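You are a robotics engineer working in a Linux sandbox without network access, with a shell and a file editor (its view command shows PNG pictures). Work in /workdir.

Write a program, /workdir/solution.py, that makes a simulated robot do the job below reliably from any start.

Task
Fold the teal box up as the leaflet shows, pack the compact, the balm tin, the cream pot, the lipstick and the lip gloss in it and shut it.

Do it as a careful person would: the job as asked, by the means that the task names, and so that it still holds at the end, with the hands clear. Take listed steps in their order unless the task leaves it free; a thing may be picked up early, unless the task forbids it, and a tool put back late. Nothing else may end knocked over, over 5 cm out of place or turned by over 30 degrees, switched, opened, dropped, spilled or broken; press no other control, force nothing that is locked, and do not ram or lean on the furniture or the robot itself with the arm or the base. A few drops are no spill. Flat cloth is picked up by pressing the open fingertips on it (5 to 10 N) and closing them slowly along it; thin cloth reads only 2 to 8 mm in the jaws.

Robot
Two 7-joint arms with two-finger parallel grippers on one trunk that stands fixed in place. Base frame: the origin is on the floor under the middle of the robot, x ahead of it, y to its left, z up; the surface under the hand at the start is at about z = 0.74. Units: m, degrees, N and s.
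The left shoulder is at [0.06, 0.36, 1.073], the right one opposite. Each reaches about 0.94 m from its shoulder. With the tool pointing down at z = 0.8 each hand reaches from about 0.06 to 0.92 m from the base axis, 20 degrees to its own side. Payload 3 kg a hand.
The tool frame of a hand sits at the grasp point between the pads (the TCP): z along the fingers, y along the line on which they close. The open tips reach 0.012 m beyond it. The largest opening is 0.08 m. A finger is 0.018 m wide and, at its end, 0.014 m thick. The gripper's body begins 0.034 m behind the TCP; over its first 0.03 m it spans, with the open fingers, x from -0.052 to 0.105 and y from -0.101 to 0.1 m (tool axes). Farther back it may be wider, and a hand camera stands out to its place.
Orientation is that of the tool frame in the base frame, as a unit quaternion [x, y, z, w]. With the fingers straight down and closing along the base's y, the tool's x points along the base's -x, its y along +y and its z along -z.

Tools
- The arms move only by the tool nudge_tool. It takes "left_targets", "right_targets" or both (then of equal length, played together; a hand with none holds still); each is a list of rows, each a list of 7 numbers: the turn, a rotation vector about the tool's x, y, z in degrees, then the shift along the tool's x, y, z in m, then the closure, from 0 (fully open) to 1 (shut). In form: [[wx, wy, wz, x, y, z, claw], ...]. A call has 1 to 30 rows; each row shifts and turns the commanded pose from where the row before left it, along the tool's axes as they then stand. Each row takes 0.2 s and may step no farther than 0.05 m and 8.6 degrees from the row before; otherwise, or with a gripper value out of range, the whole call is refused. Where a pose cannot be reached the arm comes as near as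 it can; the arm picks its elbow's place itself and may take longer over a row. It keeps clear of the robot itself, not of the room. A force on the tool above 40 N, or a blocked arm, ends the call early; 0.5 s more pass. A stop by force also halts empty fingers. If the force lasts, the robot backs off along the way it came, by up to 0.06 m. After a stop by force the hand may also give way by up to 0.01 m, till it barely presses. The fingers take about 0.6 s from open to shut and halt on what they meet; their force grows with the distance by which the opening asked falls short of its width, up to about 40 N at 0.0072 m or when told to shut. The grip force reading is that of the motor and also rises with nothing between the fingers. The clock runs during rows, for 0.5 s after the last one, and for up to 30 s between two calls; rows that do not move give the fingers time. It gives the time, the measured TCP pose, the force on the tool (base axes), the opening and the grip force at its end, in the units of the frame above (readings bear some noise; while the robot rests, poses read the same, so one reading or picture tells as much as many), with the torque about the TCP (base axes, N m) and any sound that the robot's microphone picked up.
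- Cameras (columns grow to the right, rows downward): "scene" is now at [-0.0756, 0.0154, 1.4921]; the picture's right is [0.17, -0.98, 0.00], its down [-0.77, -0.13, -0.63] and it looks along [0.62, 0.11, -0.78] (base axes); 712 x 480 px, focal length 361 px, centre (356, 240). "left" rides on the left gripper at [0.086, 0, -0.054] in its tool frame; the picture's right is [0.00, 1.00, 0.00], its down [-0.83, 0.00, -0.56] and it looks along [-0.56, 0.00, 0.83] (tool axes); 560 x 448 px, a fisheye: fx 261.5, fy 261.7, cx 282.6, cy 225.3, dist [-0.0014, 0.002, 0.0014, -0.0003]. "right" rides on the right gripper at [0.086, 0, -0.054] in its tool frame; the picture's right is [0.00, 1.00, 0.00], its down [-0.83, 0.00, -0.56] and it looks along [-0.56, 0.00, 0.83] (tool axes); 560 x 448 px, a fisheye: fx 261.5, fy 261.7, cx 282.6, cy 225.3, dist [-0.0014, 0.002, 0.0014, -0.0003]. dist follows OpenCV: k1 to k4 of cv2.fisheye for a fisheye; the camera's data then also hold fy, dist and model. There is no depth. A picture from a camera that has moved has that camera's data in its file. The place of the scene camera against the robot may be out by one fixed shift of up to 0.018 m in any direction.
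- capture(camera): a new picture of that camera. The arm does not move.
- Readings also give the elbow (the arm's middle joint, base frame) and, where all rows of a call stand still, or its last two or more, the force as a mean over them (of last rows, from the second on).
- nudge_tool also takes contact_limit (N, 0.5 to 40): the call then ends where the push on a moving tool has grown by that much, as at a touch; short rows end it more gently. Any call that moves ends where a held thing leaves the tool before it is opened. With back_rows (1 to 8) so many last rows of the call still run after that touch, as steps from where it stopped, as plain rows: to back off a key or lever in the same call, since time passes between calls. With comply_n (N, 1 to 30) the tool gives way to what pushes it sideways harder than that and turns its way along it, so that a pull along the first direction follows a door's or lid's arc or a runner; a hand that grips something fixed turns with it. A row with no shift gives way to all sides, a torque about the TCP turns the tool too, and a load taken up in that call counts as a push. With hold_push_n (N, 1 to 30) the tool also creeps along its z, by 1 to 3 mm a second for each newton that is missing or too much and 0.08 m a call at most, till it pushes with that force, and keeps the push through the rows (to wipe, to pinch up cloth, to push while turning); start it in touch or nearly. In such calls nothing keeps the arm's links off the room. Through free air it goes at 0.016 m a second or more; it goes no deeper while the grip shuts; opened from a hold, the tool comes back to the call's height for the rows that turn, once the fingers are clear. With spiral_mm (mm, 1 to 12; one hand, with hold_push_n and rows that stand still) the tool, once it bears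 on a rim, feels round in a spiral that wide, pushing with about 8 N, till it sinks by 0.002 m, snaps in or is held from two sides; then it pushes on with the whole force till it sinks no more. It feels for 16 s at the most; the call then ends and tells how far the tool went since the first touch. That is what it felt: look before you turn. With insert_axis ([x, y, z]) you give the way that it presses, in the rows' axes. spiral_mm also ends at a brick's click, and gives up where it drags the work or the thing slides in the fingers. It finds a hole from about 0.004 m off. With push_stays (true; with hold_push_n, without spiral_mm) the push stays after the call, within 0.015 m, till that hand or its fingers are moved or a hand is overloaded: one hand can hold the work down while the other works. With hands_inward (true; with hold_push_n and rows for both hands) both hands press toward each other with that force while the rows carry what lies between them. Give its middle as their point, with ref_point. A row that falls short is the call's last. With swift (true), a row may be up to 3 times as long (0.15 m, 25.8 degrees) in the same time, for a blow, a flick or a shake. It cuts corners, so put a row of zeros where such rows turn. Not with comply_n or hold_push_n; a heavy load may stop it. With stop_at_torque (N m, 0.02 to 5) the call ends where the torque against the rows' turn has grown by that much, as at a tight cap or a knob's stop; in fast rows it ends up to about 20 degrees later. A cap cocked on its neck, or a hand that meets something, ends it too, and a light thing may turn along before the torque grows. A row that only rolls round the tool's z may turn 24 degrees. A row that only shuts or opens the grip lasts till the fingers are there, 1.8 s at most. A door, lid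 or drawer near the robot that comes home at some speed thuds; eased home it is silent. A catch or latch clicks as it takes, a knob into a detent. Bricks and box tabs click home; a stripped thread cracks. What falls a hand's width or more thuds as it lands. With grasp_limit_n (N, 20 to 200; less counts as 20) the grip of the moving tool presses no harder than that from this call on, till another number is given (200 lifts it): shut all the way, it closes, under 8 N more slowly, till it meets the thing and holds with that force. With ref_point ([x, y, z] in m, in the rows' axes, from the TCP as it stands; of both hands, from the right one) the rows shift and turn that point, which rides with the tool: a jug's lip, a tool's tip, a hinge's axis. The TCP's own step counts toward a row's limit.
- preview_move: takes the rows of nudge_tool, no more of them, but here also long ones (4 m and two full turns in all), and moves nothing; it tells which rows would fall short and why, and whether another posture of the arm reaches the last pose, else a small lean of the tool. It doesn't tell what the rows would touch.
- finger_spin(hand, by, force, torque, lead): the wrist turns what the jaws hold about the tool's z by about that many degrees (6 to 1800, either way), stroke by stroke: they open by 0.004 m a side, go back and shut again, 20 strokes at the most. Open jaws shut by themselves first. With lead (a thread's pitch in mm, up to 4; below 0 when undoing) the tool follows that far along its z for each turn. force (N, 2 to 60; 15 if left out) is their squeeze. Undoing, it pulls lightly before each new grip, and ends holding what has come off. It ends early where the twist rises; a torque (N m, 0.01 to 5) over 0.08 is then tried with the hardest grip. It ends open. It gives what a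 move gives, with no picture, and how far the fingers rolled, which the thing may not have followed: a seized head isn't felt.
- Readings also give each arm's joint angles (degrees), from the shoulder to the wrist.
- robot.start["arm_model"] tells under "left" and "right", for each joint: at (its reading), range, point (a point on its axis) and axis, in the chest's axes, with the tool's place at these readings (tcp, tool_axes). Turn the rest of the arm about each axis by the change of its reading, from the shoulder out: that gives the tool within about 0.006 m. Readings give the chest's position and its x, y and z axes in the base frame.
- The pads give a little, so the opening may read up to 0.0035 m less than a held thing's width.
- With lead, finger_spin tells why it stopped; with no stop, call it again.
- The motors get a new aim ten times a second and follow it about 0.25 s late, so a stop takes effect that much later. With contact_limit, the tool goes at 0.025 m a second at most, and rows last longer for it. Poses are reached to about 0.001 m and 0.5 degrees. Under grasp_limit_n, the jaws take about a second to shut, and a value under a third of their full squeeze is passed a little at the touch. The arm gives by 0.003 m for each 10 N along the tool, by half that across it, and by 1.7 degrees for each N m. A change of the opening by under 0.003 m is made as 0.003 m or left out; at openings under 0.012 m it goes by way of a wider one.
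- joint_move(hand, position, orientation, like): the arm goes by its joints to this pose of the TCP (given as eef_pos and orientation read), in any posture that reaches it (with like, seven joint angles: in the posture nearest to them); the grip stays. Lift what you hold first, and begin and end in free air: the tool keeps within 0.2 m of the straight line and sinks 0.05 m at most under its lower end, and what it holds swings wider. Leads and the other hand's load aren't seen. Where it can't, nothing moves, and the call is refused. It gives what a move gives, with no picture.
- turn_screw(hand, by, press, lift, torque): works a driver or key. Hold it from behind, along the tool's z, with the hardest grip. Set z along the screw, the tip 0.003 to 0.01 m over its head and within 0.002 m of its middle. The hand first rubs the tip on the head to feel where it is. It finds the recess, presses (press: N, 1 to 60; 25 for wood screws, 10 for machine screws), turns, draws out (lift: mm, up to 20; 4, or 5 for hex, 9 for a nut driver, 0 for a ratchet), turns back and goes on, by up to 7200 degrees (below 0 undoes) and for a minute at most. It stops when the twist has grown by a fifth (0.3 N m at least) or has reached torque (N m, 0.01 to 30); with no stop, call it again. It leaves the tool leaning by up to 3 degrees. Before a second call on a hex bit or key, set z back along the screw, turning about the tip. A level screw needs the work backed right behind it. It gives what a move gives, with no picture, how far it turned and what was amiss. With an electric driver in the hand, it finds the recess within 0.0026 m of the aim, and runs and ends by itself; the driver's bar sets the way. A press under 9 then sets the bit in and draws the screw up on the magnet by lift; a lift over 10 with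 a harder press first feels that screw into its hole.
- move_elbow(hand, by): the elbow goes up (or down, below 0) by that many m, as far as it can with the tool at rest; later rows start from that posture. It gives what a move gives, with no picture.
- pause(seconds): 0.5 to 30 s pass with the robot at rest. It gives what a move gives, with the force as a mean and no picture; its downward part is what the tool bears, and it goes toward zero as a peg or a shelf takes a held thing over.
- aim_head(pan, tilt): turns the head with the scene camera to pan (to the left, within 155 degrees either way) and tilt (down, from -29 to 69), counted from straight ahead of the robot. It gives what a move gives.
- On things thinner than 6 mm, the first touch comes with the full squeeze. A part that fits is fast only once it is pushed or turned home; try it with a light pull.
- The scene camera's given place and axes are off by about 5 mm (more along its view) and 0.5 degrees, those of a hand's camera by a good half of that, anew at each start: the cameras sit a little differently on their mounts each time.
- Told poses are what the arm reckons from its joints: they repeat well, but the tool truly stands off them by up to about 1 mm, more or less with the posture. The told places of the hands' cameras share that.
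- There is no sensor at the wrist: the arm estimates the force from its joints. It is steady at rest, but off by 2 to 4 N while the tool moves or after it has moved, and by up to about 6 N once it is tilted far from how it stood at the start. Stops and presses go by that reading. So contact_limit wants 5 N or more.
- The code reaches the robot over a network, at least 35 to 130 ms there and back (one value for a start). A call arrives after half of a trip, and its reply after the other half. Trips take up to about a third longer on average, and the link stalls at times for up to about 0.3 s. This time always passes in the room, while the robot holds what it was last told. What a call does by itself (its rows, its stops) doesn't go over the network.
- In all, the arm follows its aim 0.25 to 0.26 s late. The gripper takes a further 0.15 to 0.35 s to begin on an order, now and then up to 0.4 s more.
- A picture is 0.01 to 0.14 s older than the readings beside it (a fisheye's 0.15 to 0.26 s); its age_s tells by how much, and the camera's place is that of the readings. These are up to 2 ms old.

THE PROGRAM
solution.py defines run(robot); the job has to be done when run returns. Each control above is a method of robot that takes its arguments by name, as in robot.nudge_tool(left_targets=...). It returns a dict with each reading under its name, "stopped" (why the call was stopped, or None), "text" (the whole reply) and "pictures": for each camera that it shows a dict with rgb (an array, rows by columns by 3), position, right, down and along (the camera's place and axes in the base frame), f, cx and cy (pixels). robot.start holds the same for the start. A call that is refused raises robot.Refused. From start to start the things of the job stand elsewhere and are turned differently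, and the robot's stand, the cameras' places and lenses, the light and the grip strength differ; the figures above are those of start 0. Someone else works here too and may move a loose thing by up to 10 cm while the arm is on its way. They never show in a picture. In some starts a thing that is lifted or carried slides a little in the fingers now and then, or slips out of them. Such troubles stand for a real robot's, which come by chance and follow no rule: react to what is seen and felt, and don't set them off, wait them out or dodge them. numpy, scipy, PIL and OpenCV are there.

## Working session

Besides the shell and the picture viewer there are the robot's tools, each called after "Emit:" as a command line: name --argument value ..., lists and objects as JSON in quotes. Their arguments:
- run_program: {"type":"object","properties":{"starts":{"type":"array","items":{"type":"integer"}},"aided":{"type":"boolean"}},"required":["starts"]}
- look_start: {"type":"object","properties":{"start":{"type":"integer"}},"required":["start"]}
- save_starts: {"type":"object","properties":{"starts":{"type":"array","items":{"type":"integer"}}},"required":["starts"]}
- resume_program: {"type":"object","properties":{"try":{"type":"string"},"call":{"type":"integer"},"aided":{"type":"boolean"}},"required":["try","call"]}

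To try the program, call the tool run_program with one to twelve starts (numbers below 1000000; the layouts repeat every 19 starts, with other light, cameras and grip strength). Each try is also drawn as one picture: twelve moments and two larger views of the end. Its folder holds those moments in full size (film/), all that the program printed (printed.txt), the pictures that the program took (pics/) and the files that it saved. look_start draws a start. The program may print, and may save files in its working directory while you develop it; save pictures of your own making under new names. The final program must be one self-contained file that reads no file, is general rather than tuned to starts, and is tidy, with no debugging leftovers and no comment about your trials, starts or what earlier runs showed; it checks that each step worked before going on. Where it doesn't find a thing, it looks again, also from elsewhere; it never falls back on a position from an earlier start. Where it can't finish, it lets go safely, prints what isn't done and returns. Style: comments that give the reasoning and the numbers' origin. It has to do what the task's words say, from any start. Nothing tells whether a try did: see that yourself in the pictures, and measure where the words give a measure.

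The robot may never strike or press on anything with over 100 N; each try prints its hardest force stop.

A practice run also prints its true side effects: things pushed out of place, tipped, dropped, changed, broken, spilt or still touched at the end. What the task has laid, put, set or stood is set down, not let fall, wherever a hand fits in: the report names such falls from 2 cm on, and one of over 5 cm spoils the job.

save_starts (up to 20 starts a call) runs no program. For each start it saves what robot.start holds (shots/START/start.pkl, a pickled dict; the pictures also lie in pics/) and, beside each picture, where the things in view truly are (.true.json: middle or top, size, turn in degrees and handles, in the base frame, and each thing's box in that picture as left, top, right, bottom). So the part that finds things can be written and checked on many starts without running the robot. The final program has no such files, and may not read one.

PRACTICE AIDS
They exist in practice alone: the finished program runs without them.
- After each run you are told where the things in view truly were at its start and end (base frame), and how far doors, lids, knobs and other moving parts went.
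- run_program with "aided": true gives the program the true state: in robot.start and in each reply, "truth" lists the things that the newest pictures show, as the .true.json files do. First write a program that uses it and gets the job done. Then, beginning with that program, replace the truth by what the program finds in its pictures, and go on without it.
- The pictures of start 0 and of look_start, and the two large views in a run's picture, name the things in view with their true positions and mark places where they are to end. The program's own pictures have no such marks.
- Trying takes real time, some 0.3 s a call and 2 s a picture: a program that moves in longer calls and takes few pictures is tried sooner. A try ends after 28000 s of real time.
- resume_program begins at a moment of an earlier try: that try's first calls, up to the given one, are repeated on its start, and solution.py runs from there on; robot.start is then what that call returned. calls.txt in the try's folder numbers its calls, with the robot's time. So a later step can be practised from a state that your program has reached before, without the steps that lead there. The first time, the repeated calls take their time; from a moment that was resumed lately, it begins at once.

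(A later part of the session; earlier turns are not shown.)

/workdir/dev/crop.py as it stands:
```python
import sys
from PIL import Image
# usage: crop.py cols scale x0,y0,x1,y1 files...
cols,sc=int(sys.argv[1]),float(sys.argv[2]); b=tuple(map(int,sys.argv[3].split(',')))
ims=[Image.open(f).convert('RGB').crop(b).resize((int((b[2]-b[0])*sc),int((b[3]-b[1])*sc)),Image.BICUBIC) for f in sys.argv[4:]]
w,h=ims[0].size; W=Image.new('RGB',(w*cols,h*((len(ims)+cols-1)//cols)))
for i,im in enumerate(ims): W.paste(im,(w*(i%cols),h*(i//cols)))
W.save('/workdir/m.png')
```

Emit:
run_program --starts '[124,125,126,127,128,129,130,131,132,133]'

```text
start 124: the program ran to its end; ended at 954 s after 507 calls; force stops 0; side effects: none; picture: runs/062_start124/film.png
truly, at the start (base frame, m): teal box middle [0.488, -0.244, 0.749], turned -180.0 degrees; compact middle [0.477, 0.029, 0.757], turned -105.0 degrees; teal box inside top [0.488, -0.245, 0.75], turned -180.0 degrees; balm tin middle [0.622, 0.136, 0.757], turned 27.0 degrees; cream pot middle [0.699, 0.037, 0.752], turned -98.0 degrees; lipstick middle [0.439, 0.14, 0.758], turned 144.0 degrees; lip gloss middle [0.365, 0.075, 0.757], turned -97.0 degrees; kit board middle [0.48, -0.255, 0.744], turned -90.0 degrees; teal box back wall middle [0.488, -0.344, 0.749], turned to -0.0 degrees (shut 90.0, open 0.0); teal box right side middle [0.361, -0.244, 0.749], turned to 0.0 degrees (shut 90.0, open 0.0); teal box front wall middle [0.488, -0.143, 0.749], turned to -0.0 degrees (shut 90.0, open 0.0); teal t-shirt middle [0.797, 0.268, 0.784], its own corners (two of the hem, then the upper outer ends) [[0.703, 0.26, 0.744], [0.807, 0.287, 0.742], [0.716, 0.139, 0.752], [0.728, 0.328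, 0.741]], the middle of its top edge [0.907, 0.236, 0.744], 12% lying open; teal box wall top middle [0.488, -0.115, 0.749], turned to -0.0 degrees (shut 90.0, open 0.0); teal box right back ear middle [0.361, -0.344, 0.749], turned to 0.0 degrees (shut 90.0, open 0.0); teal box left side middle [0.615, -0.244, 0.749], turned to 0.0 degrees (shut 90.0, open 0.0); teal box right front ear middle [0.361, -0.142, 0.749], turned to -0.0 degrees (shut 90.0, open 0.0)
truly, at the end (base frame, m): teal box middle [0.492, -0.204, 0.749], turned 180.0 degrees; compact middle [0.528, -0.175, 0.759], turned -176.0 degrees; teal box inside top [0.492, -0.205, 0.75], turned 180.0 degrees; balm tin middle [0.547, -0.236, 0.759], turned -10.0 degrees; cream pot middle [0.449, -0.168, 0.762], turned -174.0 degrees; lipstick middle [0.429, -0.23, 0.76], turned 69.0 degrees; lip gloss middle [0.486, -0.219, 0.759], turned -88.0 degrees; teal box wall top middle [0.493, -0.131, 0.801], turned to 88.5 degrees (shut 90.0, open 0.0); teal box front wall middle [0.493, -0.129, 0.775], turned to 89.5 degrees (shut 90.0, open 0.0); teal box lid flap middle [0.492, -0.138, 0.779], turned to 87.7 degrees (shut 90.0, open 0.0); teal box inner wall middle [0.493, -0.134, 0.776], turned to 90.7 degrees (shut 90.0, open 0.0); teal box lid middle [0.492, -0.21, 0.801], turned to 92.1 degrees (shut 90.0, open 0.0); teal box left back ear middle [0.565, -0.277, 0.775], turned to 89.5 degrees (shut 90.0, open 0.0); teal box back wall middle [0.492, -0.28, 0.775], turned to 87.7 degrees (shut 90.0, open 0.0); teal box right lid wing middle [0.399, -0.205, 0.781], turned to 100.9 degrees (shut 90.0, open 0.0); teal box right side middle [0.391, -0.204, 0.775], turned to 89.2 degrees (shut 90.0, open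 0.0)
truly, parts that move: teal box back wall turns from 90 (shut) to 0 (open) degrees: -0 at the start, -1.9 to 90.5 on the way, 87.7 at the end; teal box right side turns from 90 (shut) to 0 (open) degrees: 0 at the start, 0 to 146.7 on the way, 89.2 at the end; teal box front wall turns from 90 (shut) to 0 (open) degrees: -0 at the start, -0 to 90.5 on the way, 89.5 at the end; teal box wall top turns from 90 (shut) to 0 (open) degrees: -0 at the start, -0.1 to 102 on the way, 88.5 at the end; teal box right back ear turns from 90 (shut) to 0 (open) degrees: 0 at the start, -8.9 to 142.8 on the way, 89.5 at the end; teal box left side turns from 90 (shut) to 0 (open) degrees: 0 at the start, 0 to 147.6 on the way, 89.1 at the end; teal box right front ear turns from 90 (shut) to 0 (open) degrees: -0 at the start, -21.6 to 142.2 on the way, 89.6 at the end; teal box lid flap turns from 90 (shut) to 0 (open) degrees: 0 at the start, 0 to 103.2 on the way, 87.7 at the end
The box is folded, packed and shut.

start 125: the program ran to its end; ended at 949 s after 501 calls; force stops 0; side effects: none; picture: runs/062_start125/film.png
truly, at the start (base frame, m): teal box middle [0.485, -0.183, 0.749], turned 179.0 degrees; compact middle [0.636, 0.212, 0.757], turned -122.0 degrees; teal box inside top [0.485, -0.184, 0.75], turned 179.0 degrees; balm tin middle [0.546, 0.192, 0.757], turned 39.0 degrees; cream pot middle [0.591, 0.032, 0.76], turned -14.0 degrees; lipstick middle [0.423, 0.047, 0.758], turned -90.0 degrees; lip gloss middle [0.37, 0.167, 0.757], turned -165.0 degrees; flat box leaflet middle [0.821, -0.158, 0.873], turned -107.0 degrees; teal box left side middle [0.612, -0.184, 0.749], turned to 0.0 degrees (shut 90.0, open 0.0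); teal box left front ear middle [0.613, -0.083, 0.749], turned to -0.0 degrees (shut 90.0, open 0.0); teal box left back ear middle [0.611, -0.284, 0.749], turned to 0.0 degrees (shut 90.0, open 0.0); teal t-shirt middle [0.797, 0.318, 0.784], its own corners (two of the hem, then the upper outer ends) [[0.703, 0.31, 0.744], [0.807, 0.337, 0.742], [0.716, 0.189, 0.752], [0.728, 0.378, 0.741]], the middle of its top edge [0.907, 0.286, 0.744], 12% lying open; teal box front wall middle [0.486, -0.082, 0.749], turned to -0.0 degrees (shut 90.0, open 0.0); kit board middle [0.477, -0.194, 0.744], turned -91.0 degrees; teal box wall top middle [0.487, -0.054, 0.749], turned to -0.0 degrees (shut 90.0, open 0.0); teal box back wall middle [0.484, -0.283, 0.749], turned to -0.0 degrees (shut 90.0, open 0.0)
truly, at the end (base frame, m): teal box middle [0.501, -0.207, 0.749], turned -179.0 degrees; compact middle [0.536, -0.177, 0.759], turned -175.0 degrees; teal box inside top [0.501, -0.208, 0.75], turned -179.0 degrees; balm tin middle [0.555, -0.237, 0.759], turned 4.0 degrees; cream pot middle [0.456, -0.17, 0.762], turned -89.0 degrees; lipstick middle [0.449, -0.233, 0.76], turned -99.0 degrees; lip gloss middle [0.497, -0.222, 0.759], turned 93.0 degrees; teal box wall top middle [0.5, -0.134, 0.801], turned to 88.0 degrees (shut 90.0, open 0.0); teal box front wall middle [0.5, -0.132, 0.775], turned to 89.5 degrees (shut 90.0, open 0.0); teal box inner wall middle [0.5, -0.137, 0.776], turned to 91.2 degrees (shut 90.0, open 0.0); teal box lid flap middle [0.5, -0.14, 0.778], turned to 87.2 degrees (shut 90.0, open 0.0); teal box lid middle [0.501, -0.212, 0.8], turned to 92.6 degrees (shut 90.0, open 0.0); teal box left back ear middle [0.576, -0.278, 0.775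], turned to 89.5 degrees (shut 90.0, open 0.0); teal box back wall middle [0.502, -0.282, 0.775], turned to 87.7 degrees (shut 90.0, open 0.0); teal box right lid wing middle [0.408, -0.211, 0.781], turned to 101.3 degrees (shut 90.0, open 0.0); teal box right side middle [0.4, -0.209, 0.775], turned to 89.6 degrees (shut 90.0, open 0.0)
truly, parts that move: teal box left side turns from 90 (shut) to 0 (open) degrees: 0 at the start, 0 to 148.8 on the way, 89.3 at the end; teal box left front ear turns from 90 (shut) to 0 (open) degrees: -0 at the start, -27.6 to 142.6 on the way, 89.6 at the end; teal box left back ear turns from 90 (shut) to 0 (open) degrees: 0 at the start, -27.6 to 142.6 on the way, 89.5 at the end; teal box front wall turns from 90 (shut) to 0 (open) degrees: -0 at the start, -0 to 90.5 on the way, 89.5 at the end; teal box wall top turns from 90 (shut) to 0 (open) degrees: -0 at the start, -0.1 to 102.3 on the way, 88 at the end; teal box back wall turns from 90 (shut) to 0 (open) degrees: -0 at the start, -0.8 to 90.5 on the way, 87.7 at the end; teal box lid flap turns from 90 (shut) to 0 (open) degrees: 0 at the start, 0 to 102.6 on the way, 87.2 at the end; teal box lid turns from 90 (shut) to 0 (open) degrees: 0 at the start, -12 to 92.6 on the way, 92.6 at the end
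The box is folded, packed and shut.

start 126: the program ran to its end; ended at 960 s after 486 calls; force stops 0; side effects: none; picture: runs/062_start126/film.png
truly, at the start (base frame, m): teal box middle [0.538, -0.244, 0.749], turned -180.0 degrees; compact middle [0.623, 0.133, 0.757], turned 87.0 degrees; teal box inside top [0.538, -0.245, 0.75], turned -180.0 degrees; balm tin middle [0.55, 0.166, 0.757], turned 77.0 degrees; cream pot middle [0.524, -0.017, 0.76], turned 100.0 degrees; lipstick middle [0.51, 0.073, 0.758], turned 180.0 degrees; lip gloss middle [0.371, 0.067, 0.757], turned 104.0 degrees; kit board middle [0.53, -0.255, 0.744], turned -90.0 degrees; teal box back wall middle [0.538, -0.344, 0.749], turned to -0.0 degrees (shut 90.0, open 0.0); teal box left side middle [0.665, -0.244, 0.749], turned to 0.0 degrees (shut 90.0, open 0.0); teal box left back ear middle [0.665, -0.344, 0.749], turned to 0.0 degrees (shut 90.0, open 0.0); teal box front wall middle [0.538, -0.143, 0.749], turned to -0.0 degrees (shut 90.0, open 0.0); teal box left front ear middle [0.665, -0.142, 0.749], turned to -0.0 degrees (shut 90.0, open 0.0); teal box wall top middle [0.538, -0.114, 0.749], turned to -0.0 degrees (shut 90.0, open 0.0); teal box right side middle [0.411, -0.244, 0.749], turned to 0.0 degrees (shut 90.0, open 0.0); teal box right back ear middle [0.411, -0.344, 0.749], turned to 0.0 degrees (shut 90.0, open 0.0)
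truly, at the end (base frame, m): teal box middle [0.513, -0.194, 0.749], turned -179.0 degrees; compact middle [0.549, -0.165, 0.759], turned 5.0 degrees; teal box inside top [0.513, -0.195, 0.75], turned -179.0 degrees; balm tin middle [0.568, -0.224, 0.759], turned 41.0 degrees; cream pot middle [0.468, -0.157, 0.762], turned 25.0 degrees; lipstick middle [0.46, -0.221, 0.76], turned 81.0 degrees; lip gloss middle [0.508, -0.21, 0.759], turned 93.0 degrees; teal box wall top middle [0.512, -0.121, 0.801], turned to 89.7 degrees (shut 90.0, open 0.0); teal box front wall middle [0.512, -0.119, 0.775], turned to 89.5 degrees (shut 90.0, open 0.0); teal box lid flap middle [0.512, -0.128, 0.78], turned to 88.0 degrees (shut 90.0, open 0.0); teal box lid middle [0.513, -0.199, 0.802], turned to 91.8 degrees (shut 90.0, open 0.0); teal box left back ear middle [0.587, -0.265, 0.775], turned to 89.5 degrees (shut 90.0, open 0.0); teal box right lid wing middle [0.419, -0.197, 0.782], turned to 100.9 degrees (shut 90.0, open 0.0); teal box back wall middle [0.514, -0.27, 0.775], turned to 87.7 degrees (shut 90.0, open 0.0); teal box right side middle [0.411, -0.195, 0.775], turned to 89.2 degrees (shut 90.0, open 0.0); teal box right back ear middle [0.44, -0.267, 0.775], turned to 89.5 degrees (shut 90.0, open 0.0)
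truly, parts that move: teal box back wall turns from 90 (shut) to 0 (open) degrees: -0 at the start, -1.1 to 90.5 on the way, 87.7 at the end; teal box left side turns from 90 (shut) to 0 (open) degrees: 0 at the start, 0 to 147.9 on the way, 89.2 at the end; teal box left back ear turns from 90 (shut) to 0 (open) degrees: 0 at the start, -25 to 142.4 on the way, 89.5 at the end; teal box front wall turns from 90 (shut) to 0 (open) degrees: -0 at the start, -0.5 to 90.5 on the way, 89.5 at the end; teal box left front ear turns from 90 (shut) to 0 (open) degrees: -0 at the start, -25 to 142.1 on the way, 89.6 at the end; teal box wall top turns from 90 (shut) to 0 (open) degrees: -0 at the start, -0.1 to 102 on the way, 89.7 at the end; teal box right side turns from 90 (shut) to 0 (open) degrees: 0 at the start, 0 to 147.2 on the way, 89.2 at the end; teal box right back ear turns from 90 (shut) to 0 (open) degrees: 0 at the start, -9.8 to 142.3 on the way, 89.5 at the end
The box is folded, packed and shut.

start 127: the program ran to its end; ended at 953 s after 485 calls; force stops 0; side effects: none; picture: runs/062_start127/film.png
truly, at the start (base frame, m): teal box middle [0.507, -0.12, 0.749], turned -169.0 degrees; compact middle [0.537, 0.218, 0.757], turned 107.0 degrees; teal box inside top [0.507, -0.121, 0.75], turned -169.0 degrees; balm tin middle [0.69, 0.311, 0.757], turned 51.0 degrees; cream pot middle [0.598, 0.32, 0.76], turned 176.0 degrees; lipstick middle [0.676, 0.2, 0.758], turned -90.0 degrees; lip gloss middle [0.395, 0.245, 0.757], turned -3.0 degrees; kit board middle [0.53, -0.105, 0.744], turned -90.0 degrees; teal box back wall middle [0.526, -0.218, 0.749], turned to -0.0 degrees (shut 90.0, open 0.0); teal box front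 wall middle [0.487, -0.021, 0.749], turned to -0.0 degrees (shut 90.0, open 0.0); teal box left side middle [0.631, -0.095, 0.749], turned to 0.0 degrees (shut 90.0, open 0.0); teal box wall top middle [0.482, 0.007, 0.749], turned to -0.0 degrees (shut 90.0, open 0.0); teal box right side middle [0.382, -0.144, 0.749], turned to 0.0 degrees (shut 90.0, open 0.0); teal box left back ear middle [0.651, -0.193, 0.749], turned to 0.0 degrees (shut 90.0, open 0.0); teal box left front ear middle [0.611, 0.005, 0.749], turned to -0.0 degrees (shut 90.0, open 0.0); teal box inner wall middle [0.476, 0.034, 0.749], turned to 0.0 degrees (shut 90.0, open 0.0)
truly, at the end (base frame, m): teal box middle [0.523, -0.116, 0.749], turned -179.0 degrees; compact middle [0.559, -0.086, 0.759], turned 5.0 degrees; teal box inside top [0.523, -0.117, 0.75], turned -179.0 degrees; balm tin middle [0.578, -0.146, 0.759], turned 19.0 degrees; cream pot middle [0.48, -0.08, 0.762], turned 102.0 degrees; lipstick middle [0.472, -0.142, 0.76], turned -99.0 degrees; lip gloss middle [0.519, -0.13, 0.759], turned -87.0 degrees; teal box wall top middle [0.522, -0.043, 0.801], turned to 88.1 degrees (shut 90.0, open 0.0); teal box front wall middle [0.522, -0.041, 0.775], turned to 89.5 degrees (shut 90.0, open 0.0); teal box lid flap middle [0.523, -0.05, 0.781], turned to 88.1 degrees (shut 90.0, open 0.0); teal box lid middle [0.523, -0.121, 0.802], turned to 91.6 degrees (shut 90.0, open 0.0); teal box left back ear middle [0.598, -0.188, 0.775], turned to 89.5 degrees (shut 90.0, open 0.0); teal box right lid wing middle [0.43, -0.119, 0.782], turned to 101.2 degrees (shut 90.0, open 0.0); teal box back wall middle [0.524, -0.192, 0.775], turned to 87.7 degrees (shut 90.0, open 0.0);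 teal box right side middle [0.422, -0.117, 0.775], turned to 89.3 degrees (shut 90.0, open 0.0); kit board middle [0.531, -0.106, 0.744], turned -90.0 degrees
truly, parts that move: teal box back wall turns from 90 (shut) to 0 (open) degrees: -0 at the start, -1 to 90.5 on the way, 87.7 at the end; teal box front wall turns from 90 (shut) to 0 (open) degrees: -0 at the start, -0.4 to 90.5 on the way, 89.5 at the end; teal box left side turns from 90 (shut) to 0 (open) degrees: 0 at the start, 0 to 147.3 on the way, 89.1 at the end; teal box wall top turns from 90 (shut) to 0 (open) degrees: -0 at the start, -0.1 to 102.1 on the way, 88.1 at the end; teal box right side turns from 90 (shut) to 0 (open) degrees: 0 at the start, 0 to 148.2 on the way, 89.3 at the end; teal box left back ear turns from 90 (shut) to 0 (open) degrees: 0 at the start, -23.1 to 141.9 on the way, 89.5 at the end; teal box left front ear turns from 90 (shut) to 0 (open) degrees: -0 at the start, -23.1 to 142.5 on the way, 89.6 at the end; teal box inner wall turns from 90 (shut) to 0 (open) degrees: 0 at the start, 0 to 97.3 on the way, 91.1 at the end
The box is folded, packed and shut.

start 128: the program ran to its end; ended at 916 s after 477 calls; force stops 0; side effects: none; picture: runs/062_start128/film.png
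truly, at the start (base frame, m): teal box middle [0.489, -0.077, 0.749], turned -180.0 degrees; compact middle [0.444, 0.291, 0.757], turned 5.0 degrees; teal box inside top [0.489, -0.078, 0.75], turned -180.0 degrees; balm tin middle [0.523, 0.303, 0.757], turned -83.0 degrees; cream pot middle [0.615, 0.211, 0.76], turned -13.0 degrees; lipstick middle [0.553, 0.14, 0.758], turned 172.0 degrees; lip gloss middle [0.363, 0.182, 0.757], turned 9.0 degrees; teal box right side middle [0.362, -0.077, 0.749], turned to 0.0 degrees (shut 90.0, open 0.0); teal box right front ear middle [0.362, 0.024, 0.749], turned to -0.0 degrees (shut 90.0, open 0.0); teal box front wall middle [0.489, 0.024, 0.749], turned to -0.0 degrees (shut 90.0, open 0.0); kit board middle [0.481, -0.088, 0.744], turned -90.0 degrees; teal box wall top middle [0.489, 0.052, 0.749], turned to -0.0 degrees (shut 90.0, open 0.0); teal box inner wall middle [0.489, 0.08, 0.749], turned to -0.0 degrees (shut 90.0, open 0.0); teal box right back ear middle [0.363, -0.177, 0.749], turned to 0.0 degrees (shut 90.0, open 0.0); teal box back wall middle [0.489, -0.178, 0.749], turned to -0.0 degrees (shut 90.0, open 0.0); teal box left side middle [0.616, -0.077, 0.749], turned to 0.0 degrees (shut 90.0, open 0.0)
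truly, at the end (base frame, m): teal box middle [0.494, -0.079, 0.749], turned -179.0 degrees; compact middle [0.53, -0.049, 0.759], turned -86.0 degrees; teal box inside top [0.494, -0.08, 0.75], turned -179.0 degrees; balm tin middle [0.549, -0.108, 0.759], turned -124.0 degrees; cream pot middle [0.451, -0.041, 0.762], turned -88.0 degrees; lipstick middle [0.442, -0.105, 0.76], turned 81.0 degrees; lip gloss middle [0.49, -0.093, 0.759], turned -87.0 degrees; teal box wall top middle [0.493, -0.006, 0.801], turned to 87.9 degrees (shut 90.0, open 0.0); teal box front wall middle [0.493, -0.004, 0.775], turned to 89.5 degrees (shut 90.0, open 0.0); teal box lid flap middle [0.493, -0.013, 0.78], turned to 87.9 degrees (shut 90.0, open 0.0); teal box lid middle [0.494, -0.085, 0.801], turned to 91.9 degrees (shut 90.0, open 0.0); teal box left back ear middle [0.569, -0.15, 0.775], turned to 89.5 degrees (shut 90.0, open 0.0); teal box right lid wing middle [0.4, -0.082, 0.782], turned to 100.5 degrees (shut 90.0, open 0.0); teal box back wall middle [0.495, -0.155, 0.775], turned to 87.7 degrees (shut 90.0, open 0.0); teal box right side middle [0.393, -0.081, 0.775], turned to 89.4 degrees (shut 90.0, open 0.0); teal box left lid wing middle [0.588, -0.079, 0.782], turned to 101.0 degrees (shut 90.0, open 0.0)
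truly, parts that move: teal box right side turns from 90 (shut) to 0 (open) degrees: 0 at the start, 0 to 148.1 on the way, 89.4 at the end; teal box right front ear turns from 90 (shut) to 0 (open) degrees: -0 at the start, -25.6 to 142.2 on the way, 89.6 at the end; teal box front wall turns from 90 (shut) to 0 (open) degrees: -0 at the start, -0 to 90.5 on the way, 89.5 at the end; teal box wall top turns from 90 (shut) to 0 (open) degrees: -0 at the start, -0.1 to 102.2 on the way, 87.9 at the end; teal box inner wall turns from 90 (shut) to 0 (open) degrees: -0 at the start, -0 to 105.9 on the way, 91.3 at the end; teal box right back ear turns from 90 (shut) to 0 (open) degrees: 0 at the start, -11.5 to 142.6 on the way, 89.5 at the end; teal box back wall turns from 90 (shut) to 0 (open) degrees: -0 at the start, -0.6 to 90.5 on the way, 87.7 at the end; teal box left side turns from 90 (shut) to 0 (open) degrees: 0 at the start, 0 to 148.2 on the way, 89.1 at the end
The box is folded, packed and shut.

start 129: the program ran to its end; ended at 1016 s after 525 calls; force stops 0; side effects: none; picture: runs/062_start129/film.png
truly, at the start (base frame, m): teal box middle [0.634, -0.166, 0.749], turned 168.0 degrees; compact middle [0.654, 0.293, 0.757], turned 121.0 degrees; teal box inside top [0.634, -0.167, 0.75], turned 168.0 degrees; balm tin middle [0.624, 0.075, 0.757], turned 10.0 degrees; cream pot middle [0.734, 0.193, 0.76], turned -22.0 degrees; lipstick middle [0.853, 0.168, 0.75], turned -36.0 degrees; lip gloss middle [0.498, 0.061, 0.757], turned 52.0 degrees; teal box back wall middle [0.613, -0.264, 0.749], turned to -0.0 degrees (shut 90.0, open 0.0); teal box lid middle [0.592, -0.359, 0.749], turned to 0.0 degrees (shut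 90.0, open 0.0); teal box right back ear middle [0.489, -0.237, 0.749], turned to 0.0 degrees (shut 90.0, open 0.0); teal box left back ear middle [0.737, -0.29, 0.749], turned to 0.0 degrees (shut 90.0, open 0.0); teal box right side middle [0.51, -0.139, 0.749], turned to 0.0 degrees (shut 90.0, open 0.0); teal box left side middle [0.758, -0.193, 0.749], turned to 0.0 degrees (shut 90.0, open 0.0); kit board middle [0.63, -0.105, 0.744], turned -90.0 degrees; teal box right lid wing middle [0.477, -0.338, 0.749], turned to 0.0 degrees (shut 90.0, open 0.0); teal box left lid wing middle [0.707, -0.387, 0.749], turned to 0.0 degrees (shut 90.0, open 0.0)
truly, at the end (base frame, m): teal box middle [0.596, -0.124, 0.749], turned -180.0 degrees; compact middle [0.632, -0.095, 0.759], turned 94.0 degrees; teal box inside top [0.596, -0.125, 0.75], turned -180.0 degrees; balm tin middle [0.653, -0.155, 0.759], turned -19.0 degrees; cream pot middle [0.553, -0.086, 0.762], turned -101.0 degrees; lipstick middle [0.544, -0.148, 0.76], turned -100.0 degrees; lip gloss middle [0.592, -0.139, 0.759], turned -88.0 degrees; teal box wall top middle [0.596, -0.051, 0.801], turned to 88.4 degrees (shut 90.0, open 0.0); teal box front wall middle [0.596, -0.049, 0.775], turned to 89.5 degrees (shut 90.0, open 0.0); teal box lid flap middle [0.596, -0.057, 0.782], turned to 88.5 degrees (shut 90.0, open 0.0); teal box lid middle [0.596, -0.129, 0.802], turned to 91.2 degrees (shut 90.0, open 0.0); teal box right lid wing middle [0.503, -0.126, 0.783], turned to 101.1 degrees (shut 90.0, open 0.0); teal box left back ear middle [0.67, -0.196, 0.775], turned to 89.5 degrees (shut 90.0, open 0.0); teal box back wall middle [0.597, -0.199, 0.775], turned to 87.7 degrees (shut 90.0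, open 0.0); teal box right side middle [0.495, -0.124, 0.775], turned to 89.2 degrees (shut 90.0, open 0.0); kit board middle [0.631, -0.106, 0.744], turned -90.0 degrees
truly, parts that move: teal box back wall turns from 90 (shut) to 0 (open) degrees: -0 at the start, -0.8 to 90.5 on the way, 87.7 at the end; teal box lid turns from 90 (shut) to 0 (open) degrees: 0 at the start, -10.8 to 91.2 on the way, 91.2 at the end; teal box right back ear turns from 90 (shut) to 0 (open) degrees: 0 at the start, -9.6 to 142.5 on the way, 89.5 at the end; teal box left back ear turns from 90 (shut) to 0 (open) degrees: 0 at the start, -22.8 to 141.9 on the way, 89.5 at the end; teal box right side turns from 90 (shut) to 0 (open) degrees: 0 at the start, 0 to 147.2 on the way, 89.2 at the end; teal box left side turns from 90 (shut) to 0 (open) degrees: 0 at the start, 0 to 147.2 on the way, 89.2 at the end; teal box right lid wing turns from 90 (shut) to 0 (open) degrees: 0 at the start, 0 to 169.6 on the way, 101.1 at the end; teal box left lid wing turns from 90 (shut) to 0 (open) degrees: 0 at the start, 0 to 170.4 on the way, 101.1 at the end
Mishap: stopped in row 7 (left hand): the held thing left the tool; the commanded pose is now the measured one.
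The box is folded, packed and shut.

start 130: the program ran to its end; ended at 964 s after 499 calls; force stops 0; side effects: none; picture: runs/062_start130/film.png
truly, at the start (base frame, m): teal box middle [0.636, -0.137, 0.749], turned -180.0 degrees; compact middle [0.66, 0.176, 0.757], turned 30.0 degrees; teal box inside top [0.636, -0.138, 0.75], turned -180.0 degrees; balm tin middle [0.773, 0.268, 0.757], turned -145.0 degrees; cream pot middle [0.808, 0.131, 0.757], turned -174.0 degrees; lipstick middle [0.543, 0.144, 0.758], turned 78.0 degrees; lip gloss middle [0.508, 0.24, 0.757], turned 123.0 degrees; teal box back wall middle [0.636, -0.238, 0.749], turned to -0.0 degrees (shut 90.0, open 0.0); teal box right back ear middle [0.509, -0.238, 0.749], turned to 0.0 degrees (shut 90.0, open 0.0); kit board middle [0.628, -0.148, 0.744], turned -90.0 degrees; teal box right side middle [0.508, -0.138, 0.749], turned to 0.0 degrees (shut 90.0, open 0.0); teal box lid middle [0.637, -0.335, 0.749], turned to 0.0 degrees (shut 90.0, open 0.0); teal box right lid wing middle [0.519, -0.339, 0.749], turned to 0.0 degrees (shut 90.0, open 0.0); teal box front wall middle [0.635, -0.036, 0.749], turned to -0.0 degrees (shut 90.0, open 0.0); teal box right front ear middle [0.508, -0.036, 0.749], turned to -0.0 degrees (shut 90.0, open 0.0); teal box left back ear middle [0.763, -0.236, 0.749], turned to 0.0 degrees (shut 90.0, open 0.0)
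truly, at the end (base frame, m): teal box middle [0.592, -0.121, 0.749], turned 180.0 degrees; compact middle [0.629, -0.091, 0.759], turned 3.0 degrees; teal box inside top [0.592, -0.122, 0.75], turned 180.0 degrees; balm tin middle [0.646, -0.153, 0.759], turned 179.0 degrees; cream pot middle [0.55, -0.085, 0.762], turned 113.0 degrees; lipstick middle [0.53, -0.147, 0.76], turned 68.0 degrees; lip gloss middle [0.587, -0.137, 0.759], turned 92.0 degrees; teal box wall top middle [0.593, -0.049, 0.801], turned to 88.0 degrees (shut 90.0, open 0.0); teal box front wall middle [0.593, -0.046, 0.775], turned to 89.5 degrees (shut 90.0, open 0.0); teal box lid flap middle [0.593, -0.055, 0.78], turned to 88.2 degrees (shut 90.0, open 0.0); teal box lid middle [0.592, -0.127, 0.802], turned to 91.6 degrees (shut 90.0, open 0.0); teal box left back ear middle [0.665, -0.194, 0.775], turned to 89.5 degrees (shut 90.0, open 0.0); teal box back wall middle [0.592, -0.197, 0.775], turned to 87.9 degrees (shut 90.0, open 0.0); teal box right lid wing middle [0.499, -0.122, 0.782], turned to 101.2 degrees (shut 90.0, open 0.0); teal box right side middle [0.491, -0.121, 0.775], turned to 89.2 degrees (shut 90.0, open 0.0); teal box right back ear middle [0.518, -0.193, 0.775], turned to 89.5 degrees (shut 90.0, open 0.0)
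truly, parts that move: teal box back wall turns from 90 (shut) to 0 (open) degrees: -0 at the start, -1.3 to 90.5 on the way, 87.9 at the end; teal box right back ear turns from 90 (shut) to 0 (open) degrees: 0 at the start, -9.7 to 142.5 on the way, 89.5 at the end; teal box right side turns from 90 (shut) to 0 (open) degrees: 0 at the start, 0 to 147.2 on the way, 89.2 at the end; teal box lid turns from 90 (shut) to 0 (open) degrees: 0 at the start, -12.2 to 91.6 on the way, 91.6 at the end; teal box right lid wing turns from 90 (shut) to 0 (open) degrees: 0 at the start, 0 to 170.1 on the way, 101.2 at the end; teal box front wall turns from 90 (shut) to 0 (open) degrees: -0 at the start, -0.3 to 90.5 on the way, 89.5 at the end; teal box right front ear turns from 90 (shut) to 0 (open) degrees: -0 at the start, -22.9 to 143 on the way, 89.6 at the end; teal box left back ear turns from 90 (shut) to 0 (open) degrees: 0 at the start, -24.3 to 142.3 on the way, 89.5 at the end
The box is folded, packed and shut.

start 131: the program ran to its end; ended at 973 s after 516 calls; force stops 0; side effects: none; picture: runs/062_start131/film.png
truly, at the start (base frame, m): teal box middle [0.638, -0.144, 0.749], turned -180.0 degrees; compact middle [0.609, 0.248, 0.757], turned 124.0 degrees; teal box inside top [0.638, -0.145, 0.75], turned -180.0 degrees; balm tin middle [0.822, 0.147, 0.754], turned 25.0 degrees; cream pot middle [0.686, 0.227, 0.76], turned -99.0 degrees; lipstick middle [0.664, 0.12, 0.758], turned 134.0 degrees; lip gloss middle [0.461, 0.124, 0.757], turned -76.0 degrees; teal box right side middle [0.511, -0.144, 0.749], turned to 0.0 degrees (shut 90.0, open 0.0); teal box right back ear middle [0.511, -0.244, 0.749], turned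 to 0.0 degrees (shut 90.0, open 0.0); teal box right front ear middle [0.511, -0.042, 0.749], turned to -0.0 degrees (shut 90.0, open 0.0); kit board middle [0.63, -0.155, 0.744], turned -90.0 degrees; teal box back wall middle [0.638, -0.244, 0.749], turned to -0.0 degrees (shut 90.0, open 0.0); teal box front wall middle [0.638, -0.043, 0.749], turned to -0.0 degrees (shut 90.0, open 0.0); teal box right lid wing middle [0.52, -0.345, 0.749], turned to 0.0 degrees (shut 90.0, open 0.0); teal box wall top middle [0.638, -0.014, 0.749], turned to 0.0 degrees (shut 90.0, open 0.0); teal box inner wall middle [0.638, 0.013, 0.749], turned to 0.0 degrees (shut 90.0, open 0.0)
truly, at the end (base frame, m): teal box middle [0.602, -0.112, 0.749], turned -179.0 degrees; compact middle [0.637, -0.083, 0.759], turned 95.0 degrees; teal box inside top [0.602, -0.114, 0.75], turned -179.0 degrees; balm tin middle [0.656, -0.14, 0.759], turned -11.0 degrees; cream pot middle [0.559, -0.076, 0.762], turned -174.0 degrees; lipstick middle [0.55, -0.138, 0.76], turned 81.0 degrees; lip gloss middle [0.598, -0.127, 0.759], turned -87.0 degrees; teal box wall top middle [0.601, -0.04, 0.801], turned to 88.3 degrees (shut 90.0, open 0.0); teal box front wall middle [0.601, -0.038, 0.775], turned to 89.5 degrees (shut 90.0, open 0.0); teal box lid flap middle [0.601, -0.046, 0.78], turned to 87.8 degrees (shut 90.0, open 0.0); teal box lid middle [0.602, -0.118, 0.801], turned to 92.0 degrees (shut 90.0, open 0.0); teal box left back ear middle [0.677, -0.184, 0.775], turned to 89.5 degrees (shut 90.0, open 0.0); teal box back wall middle [0.603, -0.188, 0.775], turned to 87.7 degrees (shut 90.0, open 0.0); teal box right lid wing middle [0.508, -0.116, 0.782], turned to 100.8 degrees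 (shut 90.0, open 0.0); teal box right side middle [0.501, -0.114, 0.775], turned to 89.2 degrees (shut 90.0, open 0.0); teal box right back ear middle [0.529, -0.186, 0.775], turned to 89.5 degrees (shut 90.0, open 0.0)
truly, parts that move: teal box right side turns from 90 (shut) to 0 (open) degrees: 0 at the start, 0 to 147.2 on the way, 89.2 at the end; teal box right back ear turns from 90 (shut) to 0 (open) degrees: 0 at the start, -9.6 to 142.3 on the way, 89.5 at the end; teal box right front ear turns from 90 (shut) to 0 (open) degrees: -0 at the start, -22.9 to 142.3 on the way, 89.6 at the end; teal box back wall turns from 90 (shut) to 0 (open) degrees: -0 at the start, -1.2 to 90.5 on the way, 87.7 at the end; teal box front wall turns from 90 (shut) to 0 (open) degrees: -0 at the start, -0.8 to 90.5 on the way, 89.5 at the end; teal box right lid wing turns from 90 (shut) to 0 (open) degrees: 0 at the start, 0 to 169.4 on the way, 100.8 at the end; teal box wall top turns from 90 (shut) to 0 (open) degrees: 0 at the start, -0.1 to 102.4 on the way, 88.3 at the end; teal box inner wall turns from 90 (shut) to 0 (open) degrees: 0 at the start, 0 to 106.1 on the way, 90.9 at the end
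The box is folded, packed and shut.

start 132: the program ran to its end; ended at 940 s after 500 calls; force stops 0; side effects: none; picture: runs/062_start132/film.png
truly, at the start (base frame, m): teal box middle [0.638, -0.144, 0.749], turned -180.0 degrees; compact middle [0.762, 0.092, 0.757], turned -36.0 degrees; teal box inside top [0.638, -0.145, 0.75], turned -180.0 degrees; balm tin middle [0.763, 0.275, 0.757], turned -173.0 degrees; cream pot middle [0.822, 0.18, 0.756], turned -5.0 degrees; lipstick middle [0.599, 0.223, 0.758], turned -98.0 degrees; lip gloss middle [0.491, 0.204, 0.757], turned -110.0 degrees; teal box front wall middle [0.638, -0.043, 0.749], turned to -0.0 degrees (shut 90.0, open 0.0); kit board middle [0.63, -0.155, 0.744], turned -90.0 degrees; teal box left side middle [0.765, -0.144, 0.749], turned to 0.0 degrees (shut 90.0, open 0.0); teal box wall top middle [0.638, -0.015, 0.749], turned to 0.0 degrees (shut 90.0, open 0.0); teal box left front ear middle [0.765, -0.042, 0.749], turned to -0.0 degrees (shut 90.0, open 0.0); teal box inner wall middle [0.638, 0.013, 0.749], turned to 0.0 degrees (shut 90.0, open 0.0); teal box back wall middle [0.638, -0.245, 0.749], turned to -0.0 degrees (shut 90.0, open 0.0); flat box leaflet middle [0.931, -0.18, 0.873], turned -87.0 degrees; teal box left back ear middle [0.765, -0.244, 0.749], turned to 0.0 degrees (shut 90.0, open 0.0)
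truly, at the end (base frame, m): teal box middle [0.596, -0.114, 0.749], turned 180.0 degrees; compact middle [0.632, -0.085, 0.759], turned -86.0 degrees; teal box inside top [0.596, -0.115, 0.75], turned 180.0 degrees; balm tin middle [0.652, -0.146, 0.759], turned 153.0 degrees; cream pot middle [0.552, -0.078, 0.762], turned -79.0 degrees; lipstick middle [0.535, -0.14, 0.76], turned -108.0 degrees; lip gloss middle [0.591, -0.128, 0.759], turned -88.0 degrees; teal box wall top middle [0.597, -0.041, 0.801], turned to 88.9 degrees (shut 90.0, open 0.0); teal box front wall middle [0.597, -0.039, 0.775], turned to 89.5 degrees (shut 90.0, open 0.0); teal box lid flap middle [0.597, -0.048, 0.779], turned to 87.6 degrees (shut 90.0, open 0.0); teal box inner wall middle [0.597, -0.044, 0.776], turned to 90.3 degrees (shut 90.0, open 0.0); teal box lid middle [0.596, -0.12, 0.801], turned to 92.2 degrees (shut 90.0, open 0.0); teal box left back ear middle [0.67, -0.187, 0.775], turned to 89.5 degrees (shut 90.0, open 0.0); teal box right lid wing middle [0.503, -0.116, 0.781], turned to 102.0 degrees (shut 90.0, open 0.0); teal box back wall middle [0.596, -0.19, 0.775], turned to 87.7 degrees (shut 90.0, open 0.0); teal box right side middle [0.495, -0.114, 0.775], turned to 89.2 degrees (shut 90.0, open 0.0)
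truly, parts that move: teal box front wall turns from 90 (shut) to 0 (open) degrees: -0 at the start, -0.5 to 90.5 on the way, 89.5 at the end; teal box left side turns from 90 (shut) to 0 (open) degrees: 0 at the start, 0 to 147.7 on the way, 89.2 at the end; teal box wall top turns from 90 (shut) to 0 (open) degrees: 0 at the start, -0.1 to 102.3 on the way, 88.9 at the end; teal box left front ear turns from 90 (shut) to 0 (open) degrees: -0 at the start, -24.4 to 142.1 on the way, 89.6 at the end; teal box inner wall turns from 90 (shut) to 0 (open) degrees: 0 at the start, 0 to 108.4 on the way, 90.3 at the end; teal box back wall turns from 90 (shut) to 0 (open) degrees: -0 at the start, -1.1 to 90.5 on the way, 87.7 at the end; teal box left back ear turns from 90 (shut) to 0 (open) degrees: 0 at the start, -24.3 to 141.8 on the way, 89.5 at the end; teal box lid flap turns from 90 (shut) to 0 (open) degrees: 0 at the start, 0 to 101.7 on the way, 87.6 at the end
The box is folded, packed and shut.

start 133: the program ran to its end; ended at 945 s after 498 calls; force stops 2, the hardest at 59 N; side effects: none; picture: runs/062_start133/film.png
truly, at the start (base frame, m): teal box middle [0.538, -0.044, 0.749], turned 180.0 degrees; compact middle [0.502, 0.321, 0.757], turned 148.0 degrees; teal box inside top [0.538, -0.045, 0.75], turned 180.0 degrees; balm tin middle [0.596, 0.274, 0.757], turned -25.0 degrees; cream pot middle [0.598, 0.359, 0.76], turned 39.0 degrees; lipstick middle [0.53, 0.184, 0.758], turned -98.0 degrees; lip gloss middle [0.391, 0.169, 0.757], turned 118.0 degrees; teal box left side middle [0.665, -0.044, 0.749], turned to 0.0 degrees (shut 90.0, open 0.0); teal box left front ear middle [0.665, 0.058, 0.749],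 turned to -0.0 degrees (shut 90.0, open 0.0); teal box left back ear middle [0.665, -0.144, 0.749], turned to 0.0 degrees (shut 90.0, open 0.0); flat box leaflet middle [0.893, 0.043, 0.873], turned -98.0 degrees; kit board middle [0.53, -0.055, 0.744], turned -90.0 degrees; teal box front wall middle [0.538, 0.057, 0.749], turned to -0.0 degrees (shut 90.0, open 0.0); teal box back wall middle [0.538, -0.145, 0.749], turned to -0.0 degrees (shut 90.0, open 0.0); teal box wall top middle [0.538, 0.085, 0.749], turned to -0.0 degrees (shut 90.0, open 0.0); teal box left lid wing middle [0.656, -0.245, 0.749], turned to 0.0 degrees (shut 90.0, open 0.0)
truly, at the end (base frame, m): teal box middle [0.535, -0.045, 0.749], turned 180.0 degrees; compact middle [0.571, -0.016, 0.759], turned 94.0 degrees; teal box inside top [0.535, -0.046, 0.75], turned 180.0 degrees; balm tin middle [0.588, -0.077, 0.759], turned -62.0 degrees; cream pot middle [0.491, -0.01, 0.762], turned -37.0 degrees; lipstick middle [0.473, -0.07, 0.76], turned -108.0 degrees; lip gloss middle [0.529, -0.061, 0.759], turned 91.0 degrees; teal box wall top middle [0.535, 0.028, 0.801], turned to 89.2 degrees (shut 90.0, open 0.0); teal box front wall middle [0.535, 0.03, 0.775], turned to 89.5 degrees (shut 90.0, open 0.0); teal box lid flap middle [0.535, 0.021, 0.782], turned to 88.5 degrees (shut 90.0, open 0.0); teal box lid middle [0.535, -0.051, 0.802], turned to 91.2 degrees (shut 90.0, open 0.0); teal box right lid wing middle [0.441, -0.046, 0.783], turned to 101.1 degrees (shut 90.0, open 0.0); teal box left back ear middle [0.608, -0.118, 0.775], turned to 89.5 degrees (shut 90.0, open 0.0); teal box back wall middle [0.534, -0.121, 0.775], turned to 87.7 degrees (shut 90.0, open 0.0);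 teal box right side middle [0.433, -0.045, 0.775], turned to 89.2 degrees (shut 90.0, open 0.0); teal box left lid wing middle [0.628, -0.047, 0.783], turned to 101.0 degrees (shut 90.0, open 0.0)
truly, parts that move: teal box left side turns from 90 (shut) to 0 (open) degrees: 0 at the start, 0 to 147.1 on the way, 89.2 at the end; teal box left front ear turns from 90 (shut) to 0 (open) degrees: -0 at the start, -22.7 to 142.1 on the way, 89.6 at the end; teal box left back ear turns from 90 (shut) to 0 (open) degrees: 0 at the start, -22.7 to 141.7 on the way, 89.5 at the end; teal box front wall turns from 90 (shut) to 0 (open) degrees: -0 at the start, -1.2 to 90.5 on the way, 89.5 at the end; teal box back wall turns from 90 (shut) to 0 (open) degrees: -0 at the start, -1.8 to 90.5 on the way, 87.7 at the end; teal box wall top turns from 90 (shut) to 0 (open) degrees: -0 at the start, -0.1 to 102.5 on the way, 89.2 at the end; teal box left lid wing turns from 90 (shut) to 0 (open) degrees: 0 at the start, 0 to 170.4 on the way, 101 at the end; teal box lid flap turns from 90 (shut) to 0 (open) degrees: 0 at the start, 0 to 104.3 on the way, 88.5 at the end
Mishap: stopped in row 4 (right hand): the force on the tool passed its limit at 51 N (the readings are from after the stop); the commanded pose is now the measured one.
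Mishap: stopped in row 1 (right hand): the force on the tool passed its limit at 59 N (the readings are from after the stop); the commanded pose is now the measured one.
The box is folded, packed and shut.
```

```bash
cd /workdir; awk '{printf "%s:%.1f%s ", $1, $2-p, substr($4,1,1); p=$2}' runs/062_start133/calls.txt | cut -d' ' -f78-120,190-290; ls runs/062_start133/pics/*_right.png | sed 's#.*/##' | tr '\n' ' '; F=$(ls runs/062_start133/pics/*_left.png | tail -15 | head -9); echo $F | sed 's#runs/062_start133/pics/##g'; python dev/crop.py 3 0.8 0,0,560,448 $F
```

```text
78:0.9n 79:3.0n 80:1.0p 81:0.0c 82:3.1n 83:1.3n 84:2.2n 85:1.0p 86:0.1c 87:0.9n 88:1.9n 89:1.8n 90:1.7n 91:4.8n 92:1.0p 93:0.1c 94:5.8n 95:12.6p 96:1.9n 97:2.7n 98:1.0j 99:1.8n 100:1.0p 101:0.1c 102:1.7n 103:0.9j 104:2.7n 105:1.0p 106:0.1c 107:3.0n 108:1.1n 109:2.1n 110:2.0n 111:2.7n 112:2.8n 113:12.6p 114:3.3n 115:3.2n 116:4.1n 117:2.8n 118:2.7n 119:12.5p 120:3.7n 190:1.2n 191:2.2n 192:1.5n 193:0.8j 194:2.0n 195:0.7j 196:2.9n 197:1.1p 198:0.0c 199:3.0n 200:0.8n 201:2.3n 202:1.0p 203:0.1c 204:1.6n 205:2.0n 206:1.7n 207:1.7n 208:4.6n 209:1.0p 210:0.1c 211:5.6n 212:12.6p 213:1.9n 214:2.0n 215:1.2j 216:1.7n 217:1.0p 218:0.1c 219:2.7n 220:0.8j 221:1.3n 222:0.8j 223:2.3n 224:1.0p 225:0.1c 226:2.4n 227:2.5n 228:1.0n 229:1.5n 230:1.1p 231:0.0c 232:3.1n 233:0.7n 234:1.8n 235:1.0p 236:0.0c 237:1.0n 238:2.0n 239:1.7n 240:1.4n 241:1.1n 242:1.1n 243:2.6n 244:2.3n 245:1.1j 246:2.1n 247:0.8j 248:2.8n 249:1.1p 250:0.0c 251:3.0n 252:0.8n 253:1.9n 254:1.1p 255:0.0c 256:1.1n 257:1.9n 258:1.7n 259:1.8n 260:4.5n 261:1.1p 262:0.0c 263:5.7n 264:12.5p 265:2.0n 266:2.3n 267:1.1j 268:1.7n 269:1.0p 270:0.1c 271:2.7n 272:0.8j 273:3.0n 274:1.1p 275:0.0c 276:3.0n 277:0.8n 278:2.9n 279:1.1p 280:0.0c 281:1.1n 282:1.9n 283:1.8n 284:1.9n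 285:4.6n 286:1.0p 287:0.0c 288:6.7n 289:1.5n 290:1.1p
000_right.png 043_right.png 047_right.png 051_right.png 054_right.png 058_right.png 084_right.png 105_right.png 113_right.png 156_right.png 197_right.png 239_right.png 246_right.png 274_right.png 294_right.png 302_right.png 321_right.png 329_right.png 367_right.png 541_right.png 455_left.png 463_left.png 470_left.png 473_left.png 477_left.png 480_left.png 488_left.png 495_left.png 498_left.png
```

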